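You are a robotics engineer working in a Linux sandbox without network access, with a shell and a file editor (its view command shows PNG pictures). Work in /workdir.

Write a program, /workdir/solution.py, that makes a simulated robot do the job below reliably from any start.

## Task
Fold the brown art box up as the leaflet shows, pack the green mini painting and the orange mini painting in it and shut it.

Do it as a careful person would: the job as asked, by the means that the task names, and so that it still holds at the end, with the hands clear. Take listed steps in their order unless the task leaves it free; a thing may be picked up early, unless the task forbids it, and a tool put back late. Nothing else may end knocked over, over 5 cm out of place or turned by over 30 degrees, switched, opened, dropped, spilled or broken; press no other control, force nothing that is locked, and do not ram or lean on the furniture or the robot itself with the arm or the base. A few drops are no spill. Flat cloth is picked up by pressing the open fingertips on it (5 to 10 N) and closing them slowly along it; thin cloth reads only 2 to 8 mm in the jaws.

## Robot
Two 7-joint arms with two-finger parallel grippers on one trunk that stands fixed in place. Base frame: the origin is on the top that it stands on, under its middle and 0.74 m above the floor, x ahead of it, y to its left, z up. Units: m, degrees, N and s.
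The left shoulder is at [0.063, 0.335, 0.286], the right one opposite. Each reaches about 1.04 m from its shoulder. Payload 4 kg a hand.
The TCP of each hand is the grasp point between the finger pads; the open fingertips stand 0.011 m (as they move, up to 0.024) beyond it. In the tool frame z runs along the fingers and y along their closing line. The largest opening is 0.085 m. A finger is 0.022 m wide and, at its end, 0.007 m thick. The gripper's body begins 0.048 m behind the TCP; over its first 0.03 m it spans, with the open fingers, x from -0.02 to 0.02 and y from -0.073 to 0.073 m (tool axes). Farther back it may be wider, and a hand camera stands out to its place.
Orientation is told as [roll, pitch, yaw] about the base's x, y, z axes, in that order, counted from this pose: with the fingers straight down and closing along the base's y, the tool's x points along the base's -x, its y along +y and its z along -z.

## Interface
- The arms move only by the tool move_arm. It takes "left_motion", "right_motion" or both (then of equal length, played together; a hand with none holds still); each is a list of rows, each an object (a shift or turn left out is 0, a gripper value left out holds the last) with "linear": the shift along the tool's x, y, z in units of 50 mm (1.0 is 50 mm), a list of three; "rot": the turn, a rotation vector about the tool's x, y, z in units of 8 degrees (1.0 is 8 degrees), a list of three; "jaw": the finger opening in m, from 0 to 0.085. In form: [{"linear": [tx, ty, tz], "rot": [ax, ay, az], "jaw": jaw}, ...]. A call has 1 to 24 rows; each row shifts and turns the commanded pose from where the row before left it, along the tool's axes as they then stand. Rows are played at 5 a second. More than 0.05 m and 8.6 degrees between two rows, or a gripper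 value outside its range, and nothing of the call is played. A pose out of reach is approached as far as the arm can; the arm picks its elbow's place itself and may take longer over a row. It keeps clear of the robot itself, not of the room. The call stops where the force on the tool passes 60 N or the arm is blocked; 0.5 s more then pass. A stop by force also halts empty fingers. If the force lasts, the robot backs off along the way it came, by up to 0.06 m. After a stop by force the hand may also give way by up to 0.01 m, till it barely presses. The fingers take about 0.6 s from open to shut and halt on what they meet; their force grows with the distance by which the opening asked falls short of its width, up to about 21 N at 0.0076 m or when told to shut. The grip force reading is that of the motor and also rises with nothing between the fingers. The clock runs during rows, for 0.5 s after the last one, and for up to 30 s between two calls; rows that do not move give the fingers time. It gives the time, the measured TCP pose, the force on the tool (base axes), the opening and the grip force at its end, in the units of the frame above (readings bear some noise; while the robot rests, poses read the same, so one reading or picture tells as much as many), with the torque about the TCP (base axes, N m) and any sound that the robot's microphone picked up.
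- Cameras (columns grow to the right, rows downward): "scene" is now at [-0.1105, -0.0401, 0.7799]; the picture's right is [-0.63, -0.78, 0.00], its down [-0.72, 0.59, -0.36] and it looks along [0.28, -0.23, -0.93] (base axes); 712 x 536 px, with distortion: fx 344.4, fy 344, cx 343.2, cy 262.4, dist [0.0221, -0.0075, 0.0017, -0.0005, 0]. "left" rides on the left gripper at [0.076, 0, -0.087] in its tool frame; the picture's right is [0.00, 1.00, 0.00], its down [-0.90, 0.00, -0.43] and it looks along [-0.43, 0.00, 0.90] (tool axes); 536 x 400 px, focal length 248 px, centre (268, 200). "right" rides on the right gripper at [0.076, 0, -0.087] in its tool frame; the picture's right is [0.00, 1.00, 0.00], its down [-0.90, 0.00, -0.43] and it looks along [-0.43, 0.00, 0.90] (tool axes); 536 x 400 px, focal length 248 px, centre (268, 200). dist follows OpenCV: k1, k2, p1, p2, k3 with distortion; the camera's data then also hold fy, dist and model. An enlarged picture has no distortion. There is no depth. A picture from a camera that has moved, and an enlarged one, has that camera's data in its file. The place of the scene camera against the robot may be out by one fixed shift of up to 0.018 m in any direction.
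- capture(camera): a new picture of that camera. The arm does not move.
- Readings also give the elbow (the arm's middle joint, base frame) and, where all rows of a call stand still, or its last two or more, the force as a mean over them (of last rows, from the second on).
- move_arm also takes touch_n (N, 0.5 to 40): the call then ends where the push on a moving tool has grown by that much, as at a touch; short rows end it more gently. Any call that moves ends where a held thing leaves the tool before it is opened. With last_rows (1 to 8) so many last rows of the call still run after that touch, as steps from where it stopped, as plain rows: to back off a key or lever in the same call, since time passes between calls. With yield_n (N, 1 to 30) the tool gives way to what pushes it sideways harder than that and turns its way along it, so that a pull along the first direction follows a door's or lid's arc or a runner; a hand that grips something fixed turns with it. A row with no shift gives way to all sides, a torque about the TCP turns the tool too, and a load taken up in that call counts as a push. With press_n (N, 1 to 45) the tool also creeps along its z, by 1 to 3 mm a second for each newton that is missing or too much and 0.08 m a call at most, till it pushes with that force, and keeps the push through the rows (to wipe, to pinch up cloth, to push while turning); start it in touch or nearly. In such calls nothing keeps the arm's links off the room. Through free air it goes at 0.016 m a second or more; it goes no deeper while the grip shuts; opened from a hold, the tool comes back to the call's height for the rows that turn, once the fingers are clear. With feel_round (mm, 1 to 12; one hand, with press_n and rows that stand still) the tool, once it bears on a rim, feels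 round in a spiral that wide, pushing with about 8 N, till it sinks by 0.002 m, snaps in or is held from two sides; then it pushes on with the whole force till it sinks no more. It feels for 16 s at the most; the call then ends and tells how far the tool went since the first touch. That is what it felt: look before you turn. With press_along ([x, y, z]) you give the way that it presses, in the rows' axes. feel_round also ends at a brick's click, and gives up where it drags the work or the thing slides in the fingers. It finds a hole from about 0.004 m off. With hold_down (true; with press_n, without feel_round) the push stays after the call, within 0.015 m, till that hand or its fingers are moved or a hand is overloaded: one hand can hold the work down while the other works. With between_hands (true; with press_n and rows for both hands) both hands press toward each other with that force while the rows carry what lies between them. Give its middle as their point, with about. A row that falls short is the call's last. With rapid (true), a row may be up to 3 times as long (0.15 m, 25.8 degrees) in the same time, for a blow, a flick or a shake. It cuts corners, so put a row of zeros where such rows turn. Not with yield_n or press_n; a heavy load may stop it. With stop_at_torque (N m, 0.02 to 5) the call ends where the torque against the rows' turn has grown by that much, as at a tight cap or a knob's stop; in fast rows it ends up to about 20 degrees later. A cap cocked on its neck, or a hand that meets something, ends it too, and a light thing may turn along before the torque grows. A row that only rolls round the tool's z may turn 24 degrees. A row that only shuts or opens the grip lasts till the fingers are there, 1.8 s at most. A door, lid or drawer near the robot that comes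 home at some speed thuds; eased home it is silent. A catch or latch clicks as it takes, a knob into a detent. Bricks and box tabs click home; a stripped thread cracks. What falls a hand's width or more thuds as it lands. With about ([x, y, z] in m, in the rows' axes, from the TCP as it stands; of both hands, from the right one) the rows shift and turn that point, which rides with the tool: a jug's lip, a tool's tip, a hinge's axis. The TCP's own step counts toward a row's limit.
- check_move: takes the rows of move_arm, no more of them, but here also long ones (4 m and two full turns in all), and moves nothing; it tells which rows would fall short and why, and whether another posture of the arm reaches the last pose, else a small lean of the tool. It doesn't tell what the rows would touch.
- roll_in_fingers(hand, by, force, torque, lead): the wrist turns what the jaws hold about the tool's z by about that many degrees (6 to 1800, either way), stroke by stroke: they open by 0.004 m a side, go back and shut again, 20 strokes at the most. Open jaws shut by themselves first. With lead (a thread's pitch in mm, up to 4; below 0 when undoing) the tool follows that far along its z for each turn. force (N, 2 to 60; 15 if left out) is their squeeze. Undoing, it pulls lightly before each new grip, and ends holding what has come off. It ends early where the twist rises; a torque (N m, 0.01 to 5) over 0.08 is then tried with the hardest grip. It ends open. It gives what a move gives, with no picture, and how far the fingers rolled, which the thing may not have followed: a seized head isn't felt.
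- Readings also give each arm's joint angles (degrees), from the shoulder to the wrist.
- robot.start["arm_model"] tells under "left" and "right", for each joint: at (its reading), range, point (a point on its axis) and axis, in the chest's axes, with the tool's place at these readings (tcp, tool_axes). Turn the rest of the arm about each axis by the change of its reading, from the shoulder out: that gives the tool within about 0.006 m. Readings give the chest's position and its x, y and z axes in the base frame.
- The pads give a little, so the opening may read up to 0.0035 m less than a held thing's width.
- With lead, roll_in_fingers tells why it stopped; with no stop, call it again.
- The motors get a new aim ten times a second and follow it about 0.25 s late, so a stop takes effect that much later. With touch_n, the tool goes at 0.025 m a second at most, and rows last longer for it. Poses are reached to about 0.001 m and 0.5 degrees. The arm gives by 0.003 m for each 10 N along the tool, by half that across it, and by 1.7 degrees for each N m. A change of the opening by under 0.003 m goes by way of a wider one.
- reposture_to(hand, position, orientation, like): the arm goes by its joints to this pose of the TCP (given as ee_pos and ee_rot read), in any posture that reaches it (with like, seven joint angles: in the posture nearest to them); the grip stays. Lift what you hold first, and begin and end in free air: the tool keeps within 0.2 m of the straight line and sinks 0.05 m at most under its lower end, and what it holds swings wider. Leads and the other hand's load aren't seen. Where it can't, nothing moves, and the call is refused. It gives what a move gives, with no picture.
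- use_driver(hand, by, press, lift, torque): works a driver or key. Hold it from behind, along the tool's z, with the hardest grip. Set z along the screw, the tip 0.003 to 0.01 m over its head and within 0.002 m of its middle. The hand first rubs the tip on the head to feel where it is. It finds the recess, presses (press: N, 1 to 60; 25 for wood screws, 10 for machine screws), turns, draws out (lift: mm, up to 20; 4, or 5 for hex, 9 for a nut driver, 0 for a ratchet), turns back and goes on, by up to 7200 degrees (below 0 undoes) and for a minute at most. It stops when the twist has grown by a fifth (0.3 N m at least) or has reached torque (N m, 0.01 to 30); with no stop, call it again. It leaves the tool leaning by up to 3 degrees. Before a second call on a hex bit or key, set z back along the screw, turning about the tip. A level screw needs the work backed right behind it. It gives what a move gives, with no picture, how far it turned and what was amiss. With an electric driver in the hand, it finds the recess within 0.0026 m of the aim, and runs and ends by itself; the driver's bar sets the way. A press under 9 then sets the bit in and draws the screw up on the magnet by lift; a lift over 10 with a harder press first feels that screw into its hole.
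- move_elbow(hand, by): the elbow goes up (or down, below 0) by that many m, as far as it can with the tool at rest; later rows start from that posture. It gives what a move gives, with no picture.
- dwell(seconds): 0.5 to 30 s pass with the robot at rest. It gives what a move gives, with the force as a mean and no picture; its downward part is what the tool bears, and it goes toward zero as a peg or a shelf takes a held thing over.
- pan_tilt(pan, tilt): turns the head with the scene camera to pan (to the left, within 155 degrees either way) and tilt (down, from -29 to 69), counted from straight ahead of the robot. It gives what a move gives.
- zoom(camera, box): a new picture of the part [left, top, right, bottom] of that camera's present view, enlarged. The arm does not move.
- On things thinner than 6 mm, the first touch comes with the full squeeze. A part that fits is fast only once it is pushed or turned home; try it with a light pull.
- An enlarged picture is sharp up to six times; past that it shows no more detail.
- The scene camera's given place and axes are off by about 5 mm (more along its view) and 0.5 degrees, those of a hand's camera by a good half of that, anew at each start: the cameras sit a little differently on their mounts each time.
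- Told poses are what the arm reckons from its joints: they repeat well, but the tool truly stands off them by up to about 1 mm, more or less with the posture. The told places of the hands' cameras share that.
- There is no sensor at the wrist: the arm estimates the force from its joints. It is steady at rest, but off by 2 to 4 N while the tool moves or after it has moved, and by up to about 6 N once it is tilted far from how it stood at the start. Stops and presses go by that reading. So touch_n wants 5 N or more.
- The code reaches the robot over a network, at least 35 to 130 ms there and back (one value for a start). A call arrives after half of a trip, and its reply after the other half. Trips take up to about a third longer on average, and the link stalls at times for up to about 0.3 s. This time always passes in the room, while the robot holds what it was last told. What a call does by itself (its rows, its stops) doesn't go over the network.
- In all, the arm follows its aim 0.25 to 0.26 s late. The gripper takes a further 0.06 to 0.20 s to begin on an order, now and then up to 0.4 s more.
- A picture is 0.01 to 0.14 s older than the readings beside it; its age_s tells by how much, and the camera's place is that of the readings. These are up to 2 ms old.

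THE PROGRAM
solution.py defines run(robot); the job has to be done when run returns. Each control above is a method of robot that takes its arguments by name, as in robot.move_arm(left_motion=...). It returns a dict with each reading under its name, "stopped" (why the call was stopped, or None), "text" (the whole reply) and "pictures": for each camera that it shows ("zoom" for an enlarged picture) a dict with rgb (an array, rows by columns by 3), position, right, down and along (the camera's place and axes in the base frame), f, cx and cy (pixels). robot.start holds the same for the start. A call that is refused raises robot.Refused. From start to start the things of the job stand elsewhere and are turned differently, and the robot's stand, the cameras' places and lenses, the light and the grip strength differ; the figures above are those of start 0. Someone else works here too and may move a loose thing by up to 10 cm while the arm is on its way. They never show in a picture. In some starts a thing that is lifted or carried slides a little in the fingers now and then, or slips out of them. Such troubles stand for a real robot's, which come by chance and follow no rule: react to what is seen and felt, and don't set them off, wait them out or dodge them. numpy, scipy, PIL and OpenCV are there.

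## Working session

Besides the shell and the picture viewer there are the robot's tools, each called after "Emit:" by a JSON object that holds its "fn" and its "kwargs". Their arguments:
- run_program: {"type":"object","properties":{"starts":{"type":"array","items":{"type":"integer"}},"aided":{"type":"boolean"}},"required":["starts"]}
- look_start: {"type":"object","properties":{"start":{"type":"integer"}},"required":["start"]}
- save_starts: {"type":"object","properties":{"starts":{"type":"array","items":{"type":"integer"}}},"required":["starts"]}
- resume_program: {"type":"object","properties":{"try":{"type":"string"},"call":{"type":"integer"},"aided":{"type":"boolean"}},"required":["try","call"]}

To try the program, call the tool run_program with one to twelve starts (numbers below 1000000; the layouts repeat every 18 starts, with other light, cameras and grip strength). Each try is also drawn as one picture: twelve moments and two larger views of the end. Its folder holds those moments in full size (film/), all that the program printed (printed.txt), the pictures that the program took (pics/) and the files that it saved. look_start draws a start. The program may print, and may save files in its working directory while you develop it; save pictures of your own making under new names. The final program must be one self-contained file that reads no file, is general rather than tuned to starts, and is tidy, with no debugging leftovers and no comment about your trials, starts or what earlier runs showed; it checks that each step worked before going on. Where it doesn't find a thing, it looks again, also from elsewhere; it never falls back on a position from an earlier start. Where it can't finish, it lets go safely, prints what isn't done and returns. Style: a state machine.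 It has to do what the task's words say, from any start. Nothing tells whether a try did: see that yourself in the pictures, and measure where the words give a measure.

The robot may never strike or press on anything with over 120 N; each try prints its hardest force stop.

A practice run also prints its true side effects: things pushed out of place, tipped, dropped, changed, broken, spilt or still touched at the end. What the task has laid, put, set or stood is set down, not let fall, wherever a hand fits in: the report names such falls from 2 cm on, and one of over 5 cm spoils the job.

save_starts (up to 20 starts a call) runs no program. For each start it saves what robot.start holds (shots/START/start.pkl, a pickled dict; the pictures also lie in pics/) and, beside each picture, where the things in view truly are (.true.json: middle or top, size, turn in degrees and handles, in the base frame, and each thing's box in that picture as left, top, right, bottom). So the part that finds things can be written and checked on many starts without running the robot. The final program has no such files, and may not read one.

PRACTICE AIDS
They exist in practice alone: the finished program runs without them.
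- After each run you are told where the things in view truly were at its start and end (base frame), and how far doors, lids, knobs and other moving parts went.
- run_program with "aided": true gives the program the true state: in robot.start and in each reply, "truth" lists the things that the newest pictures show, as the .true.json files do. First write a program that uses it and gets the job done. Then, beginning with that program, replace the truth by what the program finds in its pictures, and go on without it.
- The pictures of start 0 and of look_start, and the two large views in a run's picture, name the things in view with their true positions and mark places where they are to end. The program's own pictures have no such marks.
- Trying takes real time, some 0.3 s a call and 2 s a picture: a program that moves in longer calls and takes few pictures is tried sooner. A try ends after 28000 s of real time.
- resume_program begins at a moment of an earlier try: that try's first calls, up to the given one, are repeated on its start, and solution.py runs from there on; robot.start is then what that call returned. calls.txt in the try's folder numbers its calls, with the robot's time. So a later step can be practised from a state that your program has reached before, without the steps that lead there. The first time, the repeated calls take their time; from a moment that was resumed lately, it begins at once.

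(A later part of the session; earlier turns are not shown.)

Emit:
{"fn": "run_program", "kwargs": {"starts": [44,50,39,40,41,42], "aided": true}}

```text
start 44: the program ran to its end; ended at 982 s after 464 calls; force stops 0; side effects: none; picture: runs/055_start44/film.png
truly, at the start (base frame, m): brown art box middle [0.279, -0.41, 0.002], turned 82.0 degrees; green mini painting middle [0.151, -0.579, 0.008], turned -110.0 degrees; brown art box inside top [0.277, -0.41, 0.003], turned 82.0 degrees; orange mini painting middle [0.245, -0.082, 0.008], turned 76.0 degrees; brown art box left lid wing middle [0.095, -0.474, 0.002], turned to 0.0 degrees (shut 90.0, open 0.0); brown art box left back ear middle [0.179, -0.496, 0.002], turned to 0.0 degrees (shut 90.0, open 0.0); yellow t-shirt middle [0.294, 0.113, 0.022], its own corners (two of the hem, then the upper outer ends) [[0.344, 0.136, 0.003], [0.29, 0.107, 0.002], [0.262, 0.175, 0.001], [0.338, -0.002, 0.002]], the middle of its top edge [0.249, 0.078, 0.002], 22% lying open; brown art box left side middle [0.266, -0.507, 0.002], turned to 0.0 degrees (shut 90.0, open 0.0); box leaflet middle [-0.128, -0.375, 0.133], turned 90.0 degrees; brown art box lid middle [0.109, -0.387, 0.002], turned to -0.0 degrees (shut 90.0, open 0.0); brown art box right front ear middle [0.382, -0.325, 0.002], turned to -0.0 degrees (shut 90.0, open 0.0); brown art box lid flap middle [0.031, -0.377, 0.002], turned to 0.0 degrees (shut 90.0, open 0.0); brown art box back wall middle [0.191, -0.398, 0.002], turned to -0.0 degrees (shut 90.0, open 0.0)
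truly, at the end (base frame, m): brown art box middle [0.356, -0.115, 0.002], turned 90.0 degrees; yellow t-shirt middle [0.294, 0.113, 0.022], its own corners (two of the hem, then the upper outer ends) [[0.344, 0.136, 0.003], [0.29, 0.107, 0.002], [0.262, 0.175, 0.001], [0.338, -0.002, 0.002]], the middle of its top edge [0.249, 0.078, 0.002], 22% lying open; brown art box left lid wing middle [0.294, -0.187, 0.094], turned to 89.4 degrees (shut 90.0, open 0.0); brown art box left side middle [0.355, -0.192, 0.023], turned to 88.7 degrees (shut 90.0, open 0.0)
truly, parts that move: brown art box left lid wing turns from 90 (shut) to 0 (open) degrees: 0 at the start, 0 to 154.2 on the way, 89.4 at the end; brown art box left back ear turns from 90 (shut) to 0 (open) degrees: 0 at the start, -39.1 to 156.7 on the way, 87.9 at the end; brown art box left side turns from 90 (shut) to 0 (open) degrees: 0 at the start, 0 to 149.3 on the way, 88.7 at the end; brown art box lid turns from 90 (shut) to 0 (open) degrees: -0 at the start, -0.4 to 87.9 on the way, 52.3 at the end; brown art box right front ear turns from 90 (shut) to 0 (open) degrees: -0 at the start, -29.3 to 154.3 on the way, 89.5 at the end; brown art box lid flap turns from 90 (shut) to 0 (open) degrees: 0 at the start, 0 to 101.4 on the way, 46.5 at the end; brown art box back wall turns from 90 (shut) to 0 (open) degrees: -0 at the start, -0.2 to 90.6 on the way, 52.1 at the end; brown art box left front ear turns from 90 (shut) to 0 (open) degrees: -0 at the start, -39.1 to 152.5 on the way, 89.5 at the end
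Trouble in shut: the lid did not go down
Trouble in shut: the lid did not go down
Trouble in shut: the lid did not go down
stopped at None

start 50: the program ran to its end; ended at 939 s after 451 calls; force stops 0; side effects: none; picture: runs/055_start50/film.png
truly, at the start (base frame, m): brown art box middle [0.289, -0.408, 0.002], turned 76.0 degrees; green mini painting middle [0.168, -0.586, 0.008], turned 142.0 degrees; brown art box inside top [0.287, -0.407, 0.003], turned 76.0 degrees; orange mini painting middle [0.298, -0.143, 0.008], turned 76.0 degrees; yellow t-shirt middle [0.294, 0.113, 0.022], its own corners (two of the hem, then the upper outer ends) [[0.344, 0.136, 0.003], [0.29, 0.107, 0.002], [0.262, 0.175, 0.001], [0.338, -0.002, 0.002]], the middle of its top edge [0.249, 0.078, 0.002], 22% lying open; brown art box left back ear middle [0.18, -0.481, 0.002], turned to 0.0 degrees (shut 90.0, open 0.0)
truly, at the end (base frame, m): brown art box middle [0.358, -0.114, 0.002], turned 90.0 degrees; green mini painting middle [0.357, -0.155, 0.011], turned 90.0 degrees; yellow t-shirt middle [0.294, 0.113, 0.022], its own corners (two of the hem, then the upper outer ends) [[0.344, 0.136, 0.003], [0.29, 0.107, 0.002], [0.262, 0.175, 0.001], [0.338, -0.002, 0.002]], the middle of its top edge [0.249, 0.078, 0.002], 22% lying open; brown art box left lid wing middle [0.296, -0.186, 0.094], turned to 88.5 degrees (shut 90.0, open 0.0); brown art box left side middle [0.358, -0.191, 0.023], turned to 88.7 degrees (shut 90.0, open 0.0)
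truly, parts that move: brown art box left back ear turns from 90 (shut) to 0 (open) degrees: 0 at the start, -35.7 to 156.3 on the way, 87.8 at the end; brown art box left front ear turns from 90 (shut) to 0 (open) degrees: -0 at the start, -35.7 to 152.8 on the way, 89.5 at the end; brown art box inner wall turns from 90 (shut) to 0 (open) degrees: 0 at the start, 0 to 112.6 on the way, 96.6 at the end; brown art box wall top turns from 90 (shut) to 0 (open) degrees: -0 at the start, -0 to 98.7 on the way, 82.4 at the end; brown art box front wall turns from 90 (shut) to 0 (open) degrees: -0 at the start, -0 to 90.9 on the way, 89.4 at the end; brown art box left side turns from 90 (shut) to 0 (open) degrees: 0 at the start, -0.1 to 148.5 on the way, 88.7 at the end; brown art box right front ear turns from 90 (shut) to 0 (open) degrees: -0 at the start, -30.7 to 153.5 on the way, 89.5 at the end; brown art box right side turns from 90 (shut) to 0 (open) degrees: 0 at the start, 0 to 147.3 on the way, 88.7 at the end
Trouble in shut: the lid did not go down
Trouble in shut: the lid did not go down
Trouble in shut: the lid did not go down
stopped at None

start 39: the program ran to its end; ended at 834 s after 408 calls; force stops 0; side effects: none; picture: runs/055_start39/film.png
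truly, at the start (base frame, m): brown art box middle [0.228, -0.137, 0.002], turned 85.0 degrees; green mini painting middle [0.314, -0.329, 0.008], turned -119.0 degrees; brown art box inside top [0.227, -0.137, 0.003], turned 85.0 degrees; orange mini painting middle [0.178, 0.131, 0.008], turned -37.0 degrees; brown art box inner wall middle [0.365, -0.149, 0.002], turned to 0.0 degrees (shut 90.0, open 0.0); brown art box wall top middle [0.341, -0.147, 0.002], turned to -0.0 degrees (shut 90.0, open 0.0); brown art box right front ear middle [0.327, -0.047, 0.002], turned to -0.0 degrees (shut 90.0, open 0.0); brown art box front wall middle [0.316, -0.145, 0.002], turned to -0.0 degrees (shut 90.0, open 0.0); brown art box left front ear middle [0.309, -0.243, 0.002], turned to -0.0 degrees (shut 90.0, open 0.0); brown art box right side middle [0.237, -0.039, 0.002], turned to 0.0 degrees (shut 90.0, open 0.0)
truly, at the end (base frame, m): brown art box middle [0.304, -0.112, 0.002], turned 90.0 degrees; green mini painting middle [0.301, -0.156, 0.011], turned -90.0 degrees; orange mini painting middle [0.301, -0.082, 0.011], turned -91.0 degrees; yellow t-shirt middle [0.244, 0.363, 0.022], its own corners (two of the hem, then the upper outer ends) [[0.294, 0.386, 0.003], [0.24, 0.357, 0.002], [0.212, 0.425, 0.001], [0.288, 0.248, 0.002]], the middle of its top edge [0.199, 0.328, 0.002], 22% lying open; brown art box left lid wing middle [0.243, -0.185, 0.094], turned to 88.7 degrees (shut 90.0, open 0.0)
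truly, parts that move: brown art box inner wall turns from 90 (shut) to 0 (open) degrees: 0 at the start, 0 to 110 on the way, 94.9 at the end; brown art box wall top turns from 90 (shut) to 0 (open) degrees: -0 at the start, -0 to 99 on the way, 84.1 at the end; brown art box right front ear turns from 90 (shut) to 0 (open) degrees: -0 at the start, -37.6 to 156.6 on the way, 89.5 at the end; brown art box front wall turns from 90 (shut) to 0 (open) degrees: -0 at the start, -0 to 90.9 on the way, 89.3 at the end; brown art box left front ear turns from 90 (shut) to 0 (open) degrees: -0 at the start, -50.2 to 149.9 on the way, 89.5 at the end; brown art box right side turns from 90 (shut) to 0 (open) degrees: 0 at the start, 0 to 148.9 on the way, 88.8 at the end; brown art box left side turns from 90 (shut) to 0 (open) degrees: 0 at the start, 0 to 152.1 on the way, 89 at the end; brown art box back wall turns from 90 (shut) to 0 (open) degrees: -0 at the start, -0.2 to 90.6 on the way, 52 at the end
Trouble in shut: the lid did not go down
Trouble in shut: the lid did not go down
Trouble in shut: the lid did not go down
stopped at None

start 40: the program ran to its end; ended at 925 s after 452 calls; force stops 0; side effects: none; picture: runs/055_start40/film.png
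truly, at the start (base frame, m): brown art box middle [0.243, -0.319, 0.002], turned 72.0 degrees; green mini painting middle [0.038, -0.551, 0.008], turned -78.0 degrees; brown art box inside top [0.242, -0.319, 0.003], turned 72.0 degrees; orange mini painting middle [0.253, -0.12, 0.008], turned -68.0 degrees; brown art box inner wall middle [0.375, -0.361, 0.002], turned to 0.0 degrees (shut 90.0, open 0.0); brown art box left front ear middle [0.299, -0.44, 0.002], turned to -0.0 degrees (shut 90.0, open 0.0); brown art box wall top middle [0.351, -0.354, 0.002], turned to -0.0 degrees (shut 90.0, open 0.0); brown art box front wall middle [0.327, -0.346, 0.002], turned to -0.0 degrees (shut 90.0, open 0.0); brown art box left side middle [0.213, -0.413, 0.002], turned to 0.0 degrees (shut 90.0, open 0.0); brown art box right front ear middle [0.359, -0.254, 0.002], turned to -0.0 degrees (shut 90.0, open 0.0); brown art box right side middle [0.274, -0.226, 0.002], turned to 0.0 degrees (shut 90.0, open 0.0); brown art box back wall middle [0.159, -0.292, 0.002], turned to -0.0 degrees (shut 90.0, open 0.0)
truly, at the end (base frame, m): brown art box middle [0.301, -0.111, 0.002], turned 90.0 degrees; green mini painting middle [0.298, -0.155, 0.011], turned -88.0 degrees; yellow t-shirt middle [0.244, 0.163, 0.022], its own corners (two of the hem, then the upper outer ends) [[0.294, 0.186, 0.003], [0.24, 0.157, 0.002], [0.212, 0.225, 0.001], [0.288, 0.048, 0.002]], the middle of its top edge [0.199, 0.128, 0.002], 22% lying open; brown art box left lid wing middle [0.24, -0.184, 0.094], turned to 89.2 degrees (shut 90.0, open 0.0)
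truly, parts that move: brown art box inner wall turns from 90 (shut) to 0 (open) degrees: 0 at the start, 0 to 110.4 on the way, 91.9 at the end; brown art box left front ear turns from 90 (shut) to 0 (open) degrees: -0 at the start, -40.9 to 155.4 on the way, 89.5 at the end; brown art box wall top turns from 90 (shut) to 0 (open) degrees: -0 at the start, -0 to 98.8 on the way, 87.1 at the end; brown art box front wall turns from 90 (shut) to 0 (open) degrees: -0 at the start, -0 to 90.8 on the way, 89.3 at the end; brown art box left side turns from 90 (shut) to 0 (open) degrees: 0 at the start, 0 to 149.7 on the way, 89.4 at the end; brown art box right front ear turns from 90 (shut) to 0 (open) degrees: -0 at the start, -35.6 to 149.7 on the way, 89.5 at the end; brown art box right side turns from 90 (shut) to 0 (open) degrees: 0 at the start, 0 to 148.4 on the way, 89.4 at the end; brown art box back wall turns from 90 (shut) to 0 (open) degrees: -0 at the start, -0.2 to 90.7 on the way, 52.2 at the end
Trouble in shut: the lid did not go down
Trouble in shut: the lid did not go down
Trouble in shut: the lid did not go down
stopped at None

start 41: the program ran to its end; ended at 891 s after 417 calls; force stops 0; side effects: none; picture: runs/055_start41/film.png
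truly, at the start (base frame, m): brown art box middle [0.187, -0.149, 0.002], turned 110.0 degrees; green mini painting middle [0.21, -0.361, 0.008], turned 3.0 degrees; brown art box inside top [0.185, -0.15, 0.003], turned 110.0 degrees; orange mini painting middle [0.17, 0.14, 0.008], turned 63.0 degrees; brown art box inner wall middle [0.316, -0.103, 0.002], turned to 0.0 degrees (shut 90.0, open 0.0); brown art box wall top middle [0.293, -0.111, 0.002], turned to -0.0 degrees (shut 90.0, open 0.0); brown art box right front ear middle [0.239, -0.026, 0.002], turned to -0.0 degrees (shut 90.0, open 0.0); brown art box front wall middle [0.27, -0.119, 0.002], turned to -0.0 degrees (shut 90.0, open 0.0); brown art box left front ear middle [0.305, -0.211, 0.002], turned to -0.0 degrees (shut 90.0, open 0.0); brown art box right side middle [0.154, -0.057, 0.002], turned to 0.0 degrees (shut 90.0, open 0.0); brown art box left side middle [0.22, -0.242, 0.002], turned to 0.0 degrees (shut 90.0, open 0.0); brown art box right back ear middle [0.071, -0.087, 0.002], turned to 0.0 degrees (shut 90.0, open 0.0); brown art box back wall middle [0.104, -0.179, 0.002], turned to -0.0 degrees (shut 90.0, open 0.0); brown art box left back ear middle [0.137, -0.271, 0.002], turned to 0.0 degrees (shut 90.0, open 0.0); yellow t-shirt middle [0.244, 0.313, 0.022], its own corners (two of the hem, then the upper outer ends) [[0.294, 0.336, 0.003], [0.24, 0.307, 0.002], [0.212, 0.375, 0.001], [0.288, 0.198, 0.002]], the middle of its top edge [0.199, 0.278, 0.002], 22% lying open
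truly, at the end (base frame, m): brown art box middle [0.305, -0.116, 0.002], turned 91.0 degrees; green mini painting middle [0.302, -0.16, 0.011], turned -89.0 degrees; orange mini painting middle [0.302, -0.087, 0.011], turned 91.0 degrees; yellow t-shirt middle [0.244, 0.313, 0.022], its own corners (two of the hem, then the upper outer ends) [[0.294, 0.336, 0.003], [0.24, 0.307, 0.002], [0.212, 0.375, 0.001], [0.288, 0.198, 0.002]], the middle of its top edge [0.199, 0.278, 0.002], 22% lying open; brown art box left lid wing middle [0.245, -0.189, 0.094], turned to 89.1 degrees (shut 90.0, open 0.0)
truly, parts that move: brown art box inner wall turns from 90 (shut) to 0 (open) degrees: 0 at the start, 0 to 110.1 on the way, 95.3 at the end; brown art box wall top turns from 90 (shut) to 0 (open) degrees: -0 at the start, -0 to 98.2 on the way, 83.7 at the end; brown art box right front ear turns from 90 (shut) to 0 (open) degrees: -0 at the start, -33.2 to 157.5 on the way, 89.5 at the end; brown art box front wall turns from 90 (shut) to 0 (open) degrees: -0 at the start, -0 to 91.1 on the way, 89.3 at the end; brown art box left front ear turns from 90 (shut) to 0 (open) degrees: -0 at the start, -48.1 to 152 on the way, 89.5 at the end; brown art box right side turns from 90 (shut) to 0 (open) degrees: 0 at the start, 0 to 147.9 on the way, 88.7 at the end; brown art box left side turns from 90 (shut) to 0 (open) degrees: 0 at the start, 0 to 151.5 on the way, 88.7 at the end; brown art box right back ear turns from 90 (shut) to 0 (open) degrees: 0 at the start, -33.2 to 157 on the way, 88.3 at the end
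Trouble in shut: the lid did not go down
Trouble in shut: the lid did not go down
Trouble in shut: the lid did not go down
stopped at None

start 42: the program ran to its end; ended at 837 s after 408 calls; force stops 0; side effects: none; picture: runs/055_start42/film.png
truly, at the start (base frame, m): brown art box middle [0.21, -0.123, 0.002], turned 104.0 degrees; green mini painting middle [0.31, -0.312, 0.008], turned -113.0 degrees; brown art box inside top [0.209, -0.123, 0.003], turned 104.0 degrees; orange mini painting middle [0.134, 0.146, 0.008], turned -142.0 degrees; brown art box inner wall middle [0.344, -0.089, 0.002], turned to 0.0 degrees (shut 90.0, open 0.0); brown art box wall top middle [0.32, -0.095, 0.002], turned to -0.0 degrees (shut 90.0, open 0.0); brown art box left front ear middle [0.322, -0.196, 0.002], turned to -0.0 degrees (shut 90.0, open 0.0); brown art box front wall middle [0.296, -0.101, 0.002], turned to -0.0 degrees (shut 90.0, open 0.0); brown art box right front ear middle [0.274, -0.006, 0.002], turned to -0.0 degrees (shut 90.0, open 0.0); brown art box left side middle [0.234, -0.218, 0.002], turned to 0.0 degrees (shut 90.0, open 0.0)
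truly, at the end (base frame, m): brown art box middle [0.301, -0.117, 0.002], turned 90.0 degrees; green mini painting middle [0.298, -0.159, 0.011], turned -88.0 degrees; orange mini painting middle [0.3, -0.087, 0.011], turned -90.0 degrees; yellow t-shirt middle [0.244, 0.363, 0.022], its own corners (two of the hem, then the upper outer ends) [[0.294, 0.386, 0.003], [0.24, 0.357, 0.002], [0.212, 0.425, 0.001], [0.288, 0.248, 0.002]], the middle of its top edge [0.199, 0.328, 0.002], 22% lying open; brown art box left lid wing middle [0.239, -0.189, 0.094], turned to 89.3 degrees (shut 90.0, open 0.0)
truly, parts that move: brown art box inner wall turns from 90 (shut) to 0 (open) degrees: 0 at the start, 0 to 110.9 on the way, 95 at the end; brown art box wall top turns from 90 (shut) to 0 (open) degrees: -0 at the start, -0 to 98.8 on the way, 84 at the end; brown art box left front ear turns from 90 (shut) to 0 (open) degrees: -0 at the start, -39.9 to 153.1 on the way, 89.5 at the end; brown art box front wall turns from 90 (shut) to 0 (open) degrees: -0 at the start, -0 to 90.8 on the way, 89.3 at the end; brown art box right front ear turns from 90 (shut) to 0 (open) degrees: -0 at the start, -37.8 to 157.2 on the way, 89.5 at the end; brown art box left side turns from 90 (shut) to 0 (open) degrees: 0 at the start, 0 to 149.4 on the way, 88.8 at the end; brown art box right side turns from 90 (shut) to 0 (open) degrees: 0 at the start, 0 to 148.9 on the way, 88.8 at the end; brown art box back wall turns from 90 (shut) to 0 (open) degrees: -0 at the start, -0.2 to 90.6 on the way, 52 at the end
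Trouble in shut: the lid did not go down
Trouble in shut: the lid did not go down
Trouble in shut: the lid did not go down
stopped at None
```

```bash
cd /workdir && ls runs | tail -20 && cat /tmp/mc2.txt | grep -c . ; grep BAD /tmp/mc2.txt; wc -l src/*; cat dev/hook_shutfail.py
```

```text
053_start33
053_start34
053_start35
053_start36
054_start19
054_start32
054_start33
054_start36
054_start37
054_start38
054_start44
054_start50
054_start51
054_start54
055_start39
055_start40
055_start41
055_start42
055_start44
055_start50
450
BAD 13 713 [o l0,0,0>230,100] <green moved to (145.5, -257.4) mm, -138.2 degrees> TROUBLE pack the green painting cannot be moved out of the way 0s
BAD 16 1116 <green moved to (174.4, -251.4) mm, -102.8 degrees> TROUBLE pack the green painting cannot be moved out of the way 0s
BAD 13 2413 [o l0,0,0>230,100] <green moved to (130.5, -256.9) mm, -129.4 degrees> TROUBLE pack the green painting cannot be moved out of the way 0s
  279 src/a_core.py
  317 src/b_vision.py
  116 src/c_bench.py
  301 src/d_fold.py
  176 src/e_carry.py
  349 src/f_job.py
   97 src/z_dbg.py
 1635 total
_mv = Arms.move; _n = [0]
def _move(self, ways, *a, **k):
    names = [f.name for f in _tb.extract_stack()[:-1] if f.name != 'go']
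    if names[-1] == 'shut_lid' and _n[0] >= 0:
        _n[0] += 1
        mode = int(abs(sum(self.robot.start['left_ee_pos'])) * 1e4) % 7 + 1
        if _n[0] == 1: LOG('   INJECT mode', mode)
        if mode < 3 and _n[0] == (4, 6, 9, 10)[mode]:
            _n[0] = -1; raise Trouble('injected')
        if mode >= 3 and _n[0] in (7, 8, 9):
            if _n[0] < 9: return False
            _n[0] = -1; ways = {'left': ways['left']}
    return _mv(self, ways, *a, **k)
Arms.move = _move
```

```bash
cd /workdir && cat src/f_job.py
```

```text
# ---------------------------------------------------------------- room on the table

# Rectangles in the box frame: the flat blank, and what the fingers and a camera need around it.
BLANK = [((-268, -67), (162, 67)), ((-227, -107), (0, 107)), ((-114, -120), (119, 120))]
TRAY_ROOM = BLANK + [((-25, -152), (25, 152))]
LID_ROOM = [((-305, -80), (70, 80)), ((-230, -140), (-110, 140))]
BACK_ROOM = [((-270, -80), (70, 80))]
# For each stage: how far the box stands back from the table's edge, and the room that it needs
# clear of other things and of the robot's own posts.
STAGES = {
    "tray": (78, BLANK + [((-115, -165), (115, 165))], TRAY),
    "lid": (35, LID_ROOM, LID_ROOM + [((-385, -50), (-270, 50))]),
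    "back": (35, BACK_ROOM, BACK_ROOM + [((-385, -45), (-270, 45))]),
}


def swung(box, angle):
    """The blank turned about the point that stays put when a front ear is pushed sideways."""
    return box.child(-190, 0, angle).child(190)


def blank_course(box, angle, shift, share):
    """The room swept when the blank is dragged by a share of the shift, swung round, and dragged on."""
    def moved(by, k):
        frame = swung(box, by)
        return Frame(frame.x + k * shift[0], frame.y + k * shift[1], frame.yaw)

    stages = [(0, k) for k in np.linspace(0, share, 6)] + [(a, share) for a in np.linspace(0, angle, 6)]
    stages += [(angle, k) for k in np.linspace(share, 1, 6)]
    finger = moved(0, share).child(80, -np.sign(angle) * 132), [((-15, -12), (15, 12))]
    return [(moved(*stage), BLANK) for stage in stages] + [finger]


# ---------------------------------------------------------------- the job


class Job(Carrier):
    """The states. Each looks first, does what is still missing, and returns the name of the next one."""

    def site(self, setback, room, high_room):
        """The pose at the table's front edge, as near the robot's middle as may be, that leaves room to work."""
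        choices = sorted(product(range(-115, -460, -5), range(0, -25, -3)), key=lambda c: -c[0] - 4 * c[1])
        for y, yaw in choices:
            frame = Frame(self.front_edge - setback, y, yaw)
            if room_gap([(frame, room)], self.clutter) > 25 and room_gap([(frame, high_room)], self.posts) > 4:
                return frame
        raise Trouble("there is no room to fold the box")

    def make_room(self, view, room):
        """Move a painting that lies in the room out of it; returns whether one was in the way."""
        loose = [hue for hue in SLOTS if hue not in self.checked]
        for hue in loose:
            meant = self.paintings[hue]
            self.paintings[hue] = find_painting(view, hue, Grid(meant, (-160, 160), (-160, 160), 2.0)) or meant
        for hue in loose:
            if room_gap(room, painting_points(self.paintings[hue])) < 6:
                self.park(hue, room)
                return True
        return False

    def park(self, hue, room):
        """Lay a painting outside the room and, if there is such a spot, outside that of the later stages too."""
        self.rest()
        needs = {"tray": BLANK, "lid": LID_ROOM, "back": BACK_ROOM, "pack": BACK_ROOM}
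        later = [(self.sites[stage], blocks) for stage, blocks in needs.items()]
        room = room + [(self.box, BACK_ROOM if self.tray() else BLANK)]
        plan = self.plan_parking(hue, room + later) or self.plan_parking(hue, room)
        if not plan:
            raise Trouble(f"the {hue} painting cannot be moved out of the way")
        if self.hover(hue, plan[0]):
            self.carry(hue, *plan)
        self.rest("left")

    def survey(self):
        """Find the blank, calibrate the right and the scene camera on it, and take stock of the table."""
        self.rest()
        scene = self.look("scene")
        rough = search_box(scene, Frame(250, -250), {}, 400, 60)
        for y in (rough.y, -150, -400):
            views = [self.look_down("right", 300, y, camera) for camera in (-90, 90)]
            self.box = rough if y == rough.y else search_box(views[0], Frame(250, y), {}, 300, 60)
            self.box = self.fit(views, calibrate=True)
            if self.box:
                break
        else:
            raise Trouble("the box was not found")
        error = self.box.origin - fit_box([scene], rough, {})[0].origin
        if np.linalg.norm(error) < 30:
            self.mounts["scene"][:3] += error @ scene.place()[1]
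        self.front_edge = np.mean([table_edges(view)[0] for view in views])
        self.right_edge = table_edges(scene)[1]
        table = Grid(BASE, (0, self.front_edge), (self.right_edge, 420), 4.0)
        known = silhouette(scene, self.box, {}) + silhouette(scene, rough, {})
        self.clutter = table.points[::2, ::2][clutter(scene, table, known)[::2, ::2] > 0]
        self.sites = {stage: self.site(*needs) for stage, needs in STAGES.items()}
        self.sites["pack"] = self.sites["back"].child(-58)
        for hue in SLOTS:
            self.find_loose(hue)
        return "place_blank"

    def place_blank(self):
        """Bring the blank to the table's front edge, with its front wall hanging over."""
        view = self.inspect()
        angle = wrap(self.sites["tray"].yaw - self.box.yaw)
        angle *= abs(angle) > 4
        shift = (self.sites["tray"].origin - swung(self.box, angle).origin)[:2]
        if not angle and abs(shift[0]) < 6 and abs(shift[1]) < 9:
            return "calibrate_left"

        def merit(share):
            course = blank_course(self.box, angle, shift, share)
            reach = np.linalg.norm(course[-1][0].origin[:2] - SHOULDER["right"])
            spared = sum(room_gap(course, painting_points(painting)) > 8 for painting in self.paintings.values())
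            return min(room_gap(course, self.clutter), 30), min(reach, 230), spared, -share

        share = max((0, 0.25, 0.5, 0.75, 1), key=merit) if angle else 1
        room = blank_course(self.box, angle, shift, share)[:None if angle else -1] + [(self.sites["tray"], TRAY_ROOM)]
        if self.make_room(view, room):
            return "place_blank"
        if angle and share * np.linalg.norm(shift) < 15:
            self.swing(np.clip(angle, -25, 25))
            self.box = swung(self.box, np.clip(angle, -25, 25))
        else:
            shift *= min(share, 150 / np.linalg.norm(shift))
            self.drag(shift)
            self.box = Frame(*self.box.origin[:2] + 0.9 * shift, self.box.yaw)
        return "place_blank"

    def calibrate_left(self):
        """Calibrate the left camera on the blank, and make the left arm agree with the right one about it."""
        self.rest("right")
        views = [self.look_down("left", self.box.x, self.box.y, camera) for camera in (-90, 90)]
        seen = self.fit(views, calibrate=True)
        if not seen:
            raise Trouble("the left camera did not find the box")
        self.withdraw()
        self.inspect()
        error = self.box.origin - seen.origin
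        if np.linalg.norm(error) > 6:
            return "place_blank"
        self.arms.bias["left"] += error
        self.arms.aim["left"] = self.arms.aim["left"]._replace(p=self.arms.aim["left"].p + error)
        return "raise_sides"

    def overbend(self, name, x, room):
        """Bend a panel unless it is seen to rest at about its angle already."""
        view, rest = self.inspect(x, {name: (0, 100)}), CREASES[name].bend.rest
        if self.folds[name] > rest - 9:
            self.checked.add(name)
            self.folds[name] = rest
        elif not self.make_room(view, [(self.box, room)]):
            self.crease(name)
            self.folds[name] = rest

    def raise_sides(self):
        for hand in SIDE:
            if f"{hand} side" not in self.checked:
                self.folds.update({f"{hand} front ear": -20, f"{hand} back ear": -20})
                self.overbend(f"{hand} side", 0, TRAY_ROOM)
                return "raise_sides"
        return "tuck_ears"

    def tuck_ears(self):
        """An ear that is not folded in sticks out beyond the box, as seen from the far side."""
        for hand in ("right", "left"):
            ears = {1: f"{hand} front ear", -1: f"{hand} back ear"}
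            if f"{hand} ears" not in self.checked:
                self.inspect(0, {name: (-35, 90) for name in ears.values()}, -90 * SIDE[hand])
                ends = [end for end in (-SIDE[hand], SIDE[hand]) if self.folds[ears[end]] < 10]
                if ends:
                    self.fold_ears(hand, ends)
                else:
                    self.checked.add(f"{hand} ears")
                self.folds.update({name: 89 for name in ears.values()})
                return "tuck_ears"
        return "lock_front"

    def lock_front(self):
        """Raise the front wall, fold the inner wall down over the ears and click its tabs into the floor."""
        self.inspect(0, {"front wall": (0, 92)})
        angle = self.folds["front wall"]
        if angle < 28:
            self.curl_front()
            self.folds.update({"front wall": 52, "wall top": 56, "inner wall": 15})
        elif angle < 82:
            self.arms.sounds = ""
            self.gather_front()
            self.click_tabs()
            self.folds.update({"front wall": 89, "wall top": 83, "inner wall": 96})
        elif self.arms.sounds.count("click") < 2 and self.tries["push"] < 1:
            self.tries["push"] += 1
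            self.approach(self.on_card(self.back_hold(), 60), self.astride_front(70, 30))
            self.press(self.back_hold(), 25)
            self.click_tabs()
        else:
            self.folds["front wall"] = 89
            return "move_forward"
        return "lock_front"

    def slide_to(self, goal, room):
        """Check that the tray stands at the goal, and slide it there if not; returns whether it did."""
        view = self.inspect(-60)
        if self.box.near(goal, 8, 3):
            return True
        ends = [(frame.x, frame.y, frame.yaw) for frame in (self.box, goal)]
        if not self.make_room(view, [(Frame(*stage), BLANK[:2]) for stage in np.linspace(*ends, 5)] + [(goal, room)]):
            self.slide(goal)
        return False

    def move_forward(self):
        """Bring the lid within both arms' reach."""
        return "crease_flap" if self.slide_to(self.sites["lid"], LID_ROOM) else "move_forward"

    def crease_flap(self):
        """Bend the flap while the lid still lies flat, which makes it a handle. Its angle shows only from behind."""
        if not self.make_room(self.inspect(-150), [(self.box, LID_ROOM)]):
            self.crease("flap")
            if fold_angle(self.look("left"), self.box, self.folds, "flap", np.arange(101)) > 30:
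                self.folds["flap"] = FLAP_BEND.rest
                return "crease_wings"
        return "crease_flap"

    def crease_wings(self):
        for hand in SIDE:
            if f"{hand} wing" not in self.checked:
                self.overbend(f"{hand} wing", -150, LID_ROOM)
                return "crease_wings"
        return "move_inward"

    def move_inward(self):
        """Bring the box, now narrower, within the left arm's reach."""
        return "raise_back" if self.slide_to(self.sites["back"], BACK_ROOM) else "move_inward"

    def raise_back(self):
        self.inspect(-60, {"back wall": (0, 90)})
        if self.folds["back wall"] > 35:
            return "move_back"
        self.stand_back()
        self.folds.update({"back wall": 44, "lid": 3})
        return "raise_back"

    def move_back(self):
        """Stand the box wholly on the table."""
        return "pack" if self.slide_to(self.sites["pack"], BACK_ROOM) else "move_back"

    def pack(self):
        """Lay the paintings side by side in the box, or one on the other if the first leaves no room."""
        view = self.inspect()
        for hue in SLOTS:
            if self.find_packed(hue, view):
                self.checked.add(hue)
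            elif hue not in self.checked and self.in_box(self.paintings[hue]):
                if self.find_packed(hue, self.inspect(camera=-self.best_side())) or self.in_box(self.find_loose(hue)):
                    self.checked.add(hue)
        hue = next((hue for hue in SLOTS if hue not in self.checked), None)
        if not self.box.near(self.sites["pack"], 30, 10):
            return "move_back"
        if hue is None:
            return "shut"
        place, floor, first = SLOTS[hue], CARD, self.paintings["green"]
        (x, y), askew = self.box.to_local(first.origin[:2]), abs(wrap(first.yaw - self.box.yaw, 180))
        if hue == "orange" and (y > AGAINST_WALL + 5 or askew > 12):
            if askew < 25 and self.tries["nudge"] < 2:
                self.tries["nudge"] += 1
                self.nudge(x, y)
                return "pack"
            place, floor = np.clip((x, y), (-12, -28), (6, 28)), CARD + PAINTING[2]
        self.rest()
        plan = self.plan_packing(hue, self.paintings[hue], self.box, place)
        if not plan:
            self.park(hue, [])
        elif self.hover(hue, plan[0]):
            self.carry(hue, *plan, floor=floor)
        return "pack"

    def shut(self):
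        self.inspect()
        if not self.box.near(self.sites["pack"], 30, 10):
            return "move_back"
        self.shut_lid()
        self.folds.update({"back wall": 87, "lid": 93, "flap": 86})
        return "check_shut"

    def check_shut(self):
        """Look from the side at whether the lid stays down with the hands away."""
        self.withdraw()
        self.arms.wait(3)
        with suppress(Trouble):
            self.inspect(0, {"lid": (30, 95)})
            if self.folds["lid"] >= 84:
                self.rest()
                return "done"
        self.folds.update(SPRUNG_LID)
        return "shut"

    def let_go(self):
        """Set down whatever is held and take the hands off the work, the one that holds the box down last."""
        arms = self.arms
        carrier, arms.carrying = arms.carrying, None
        arms.aim = {hand: arms.pose(hand) for hand in SIDE}
        for hand in (OTHER[self.holder], self.holder):
            with suppress(Trouble):
                if hand == carrier and arms.opening(hand) > 10:
                    arms.go(hand, raised(arms.aim[hand], 5 - arms.aim[hand].p[2]), step=4, touch_n=6)
            with suppress(Trouble):
                arms.go(hand, *[arms.aim[hand]._replace(jaw=min(85, arms.opening(hand) + 10))] * 3)
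                arms.go(hand, raised(arms.aim[hand], max(0, CLEAR_OF_LID - arms.aim[hand].p[2])), step=25)
        for hand in ("right", "left"):
            try:
                self.rest(hand)
            except (Trouble, self.robot.Refused):
                arms.reposture(hand, REST[hand])


# Each state, how often it may be entered, and what is left undone if the job ends there.
STATES = {
    "survey": (3, "finding the things"),
    "place_blank": (20, "laying the blank ready"),
    "calibrate_left": (4, "laying the blank ready"),
    "raise_sides": (12, "raising the sides"),
    "tuck_ears": (8, "folding the ears in"),
    "lock_front": (8, "locking the front wall"),
    "move_forward": (8, "folding the lid"),
    "crease_flap": (7, "folding the lid"),
    "crease_wings": (12, "folding the lid"),
    "move_inward": (6, "raising the back wall"),
    "raise_back": (5, "raising the back wall"),
    "move_back": (9, "packing the paintings"),
    "pack": (18, "packing the paintings"),
    "shut": (4, "shutting the lid"),
    "check_shut": (5, "shutting the lid"),
}


def run(robot):
    job, state, entries = Job(robot), "survey", Counter()
    while state != "done" and entries[state] < STATES[state][0]:
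        entries[state] += 1
        try:
            state = getattr(job, state)()
        except (Trouble, robot.Refused) as trouble:
            print(f"Trouble in {state}: {trouble}")
            job.let_go()
    if state == "done":
        print("The box is folded, packed and shut.")
    else:
        job.let_go()
        undone = [task for _, task in list(STATES.values())[list(STATES).index(state):]]
        print("Not done:", ", ".join(dict.fromkeys(undone)))
```

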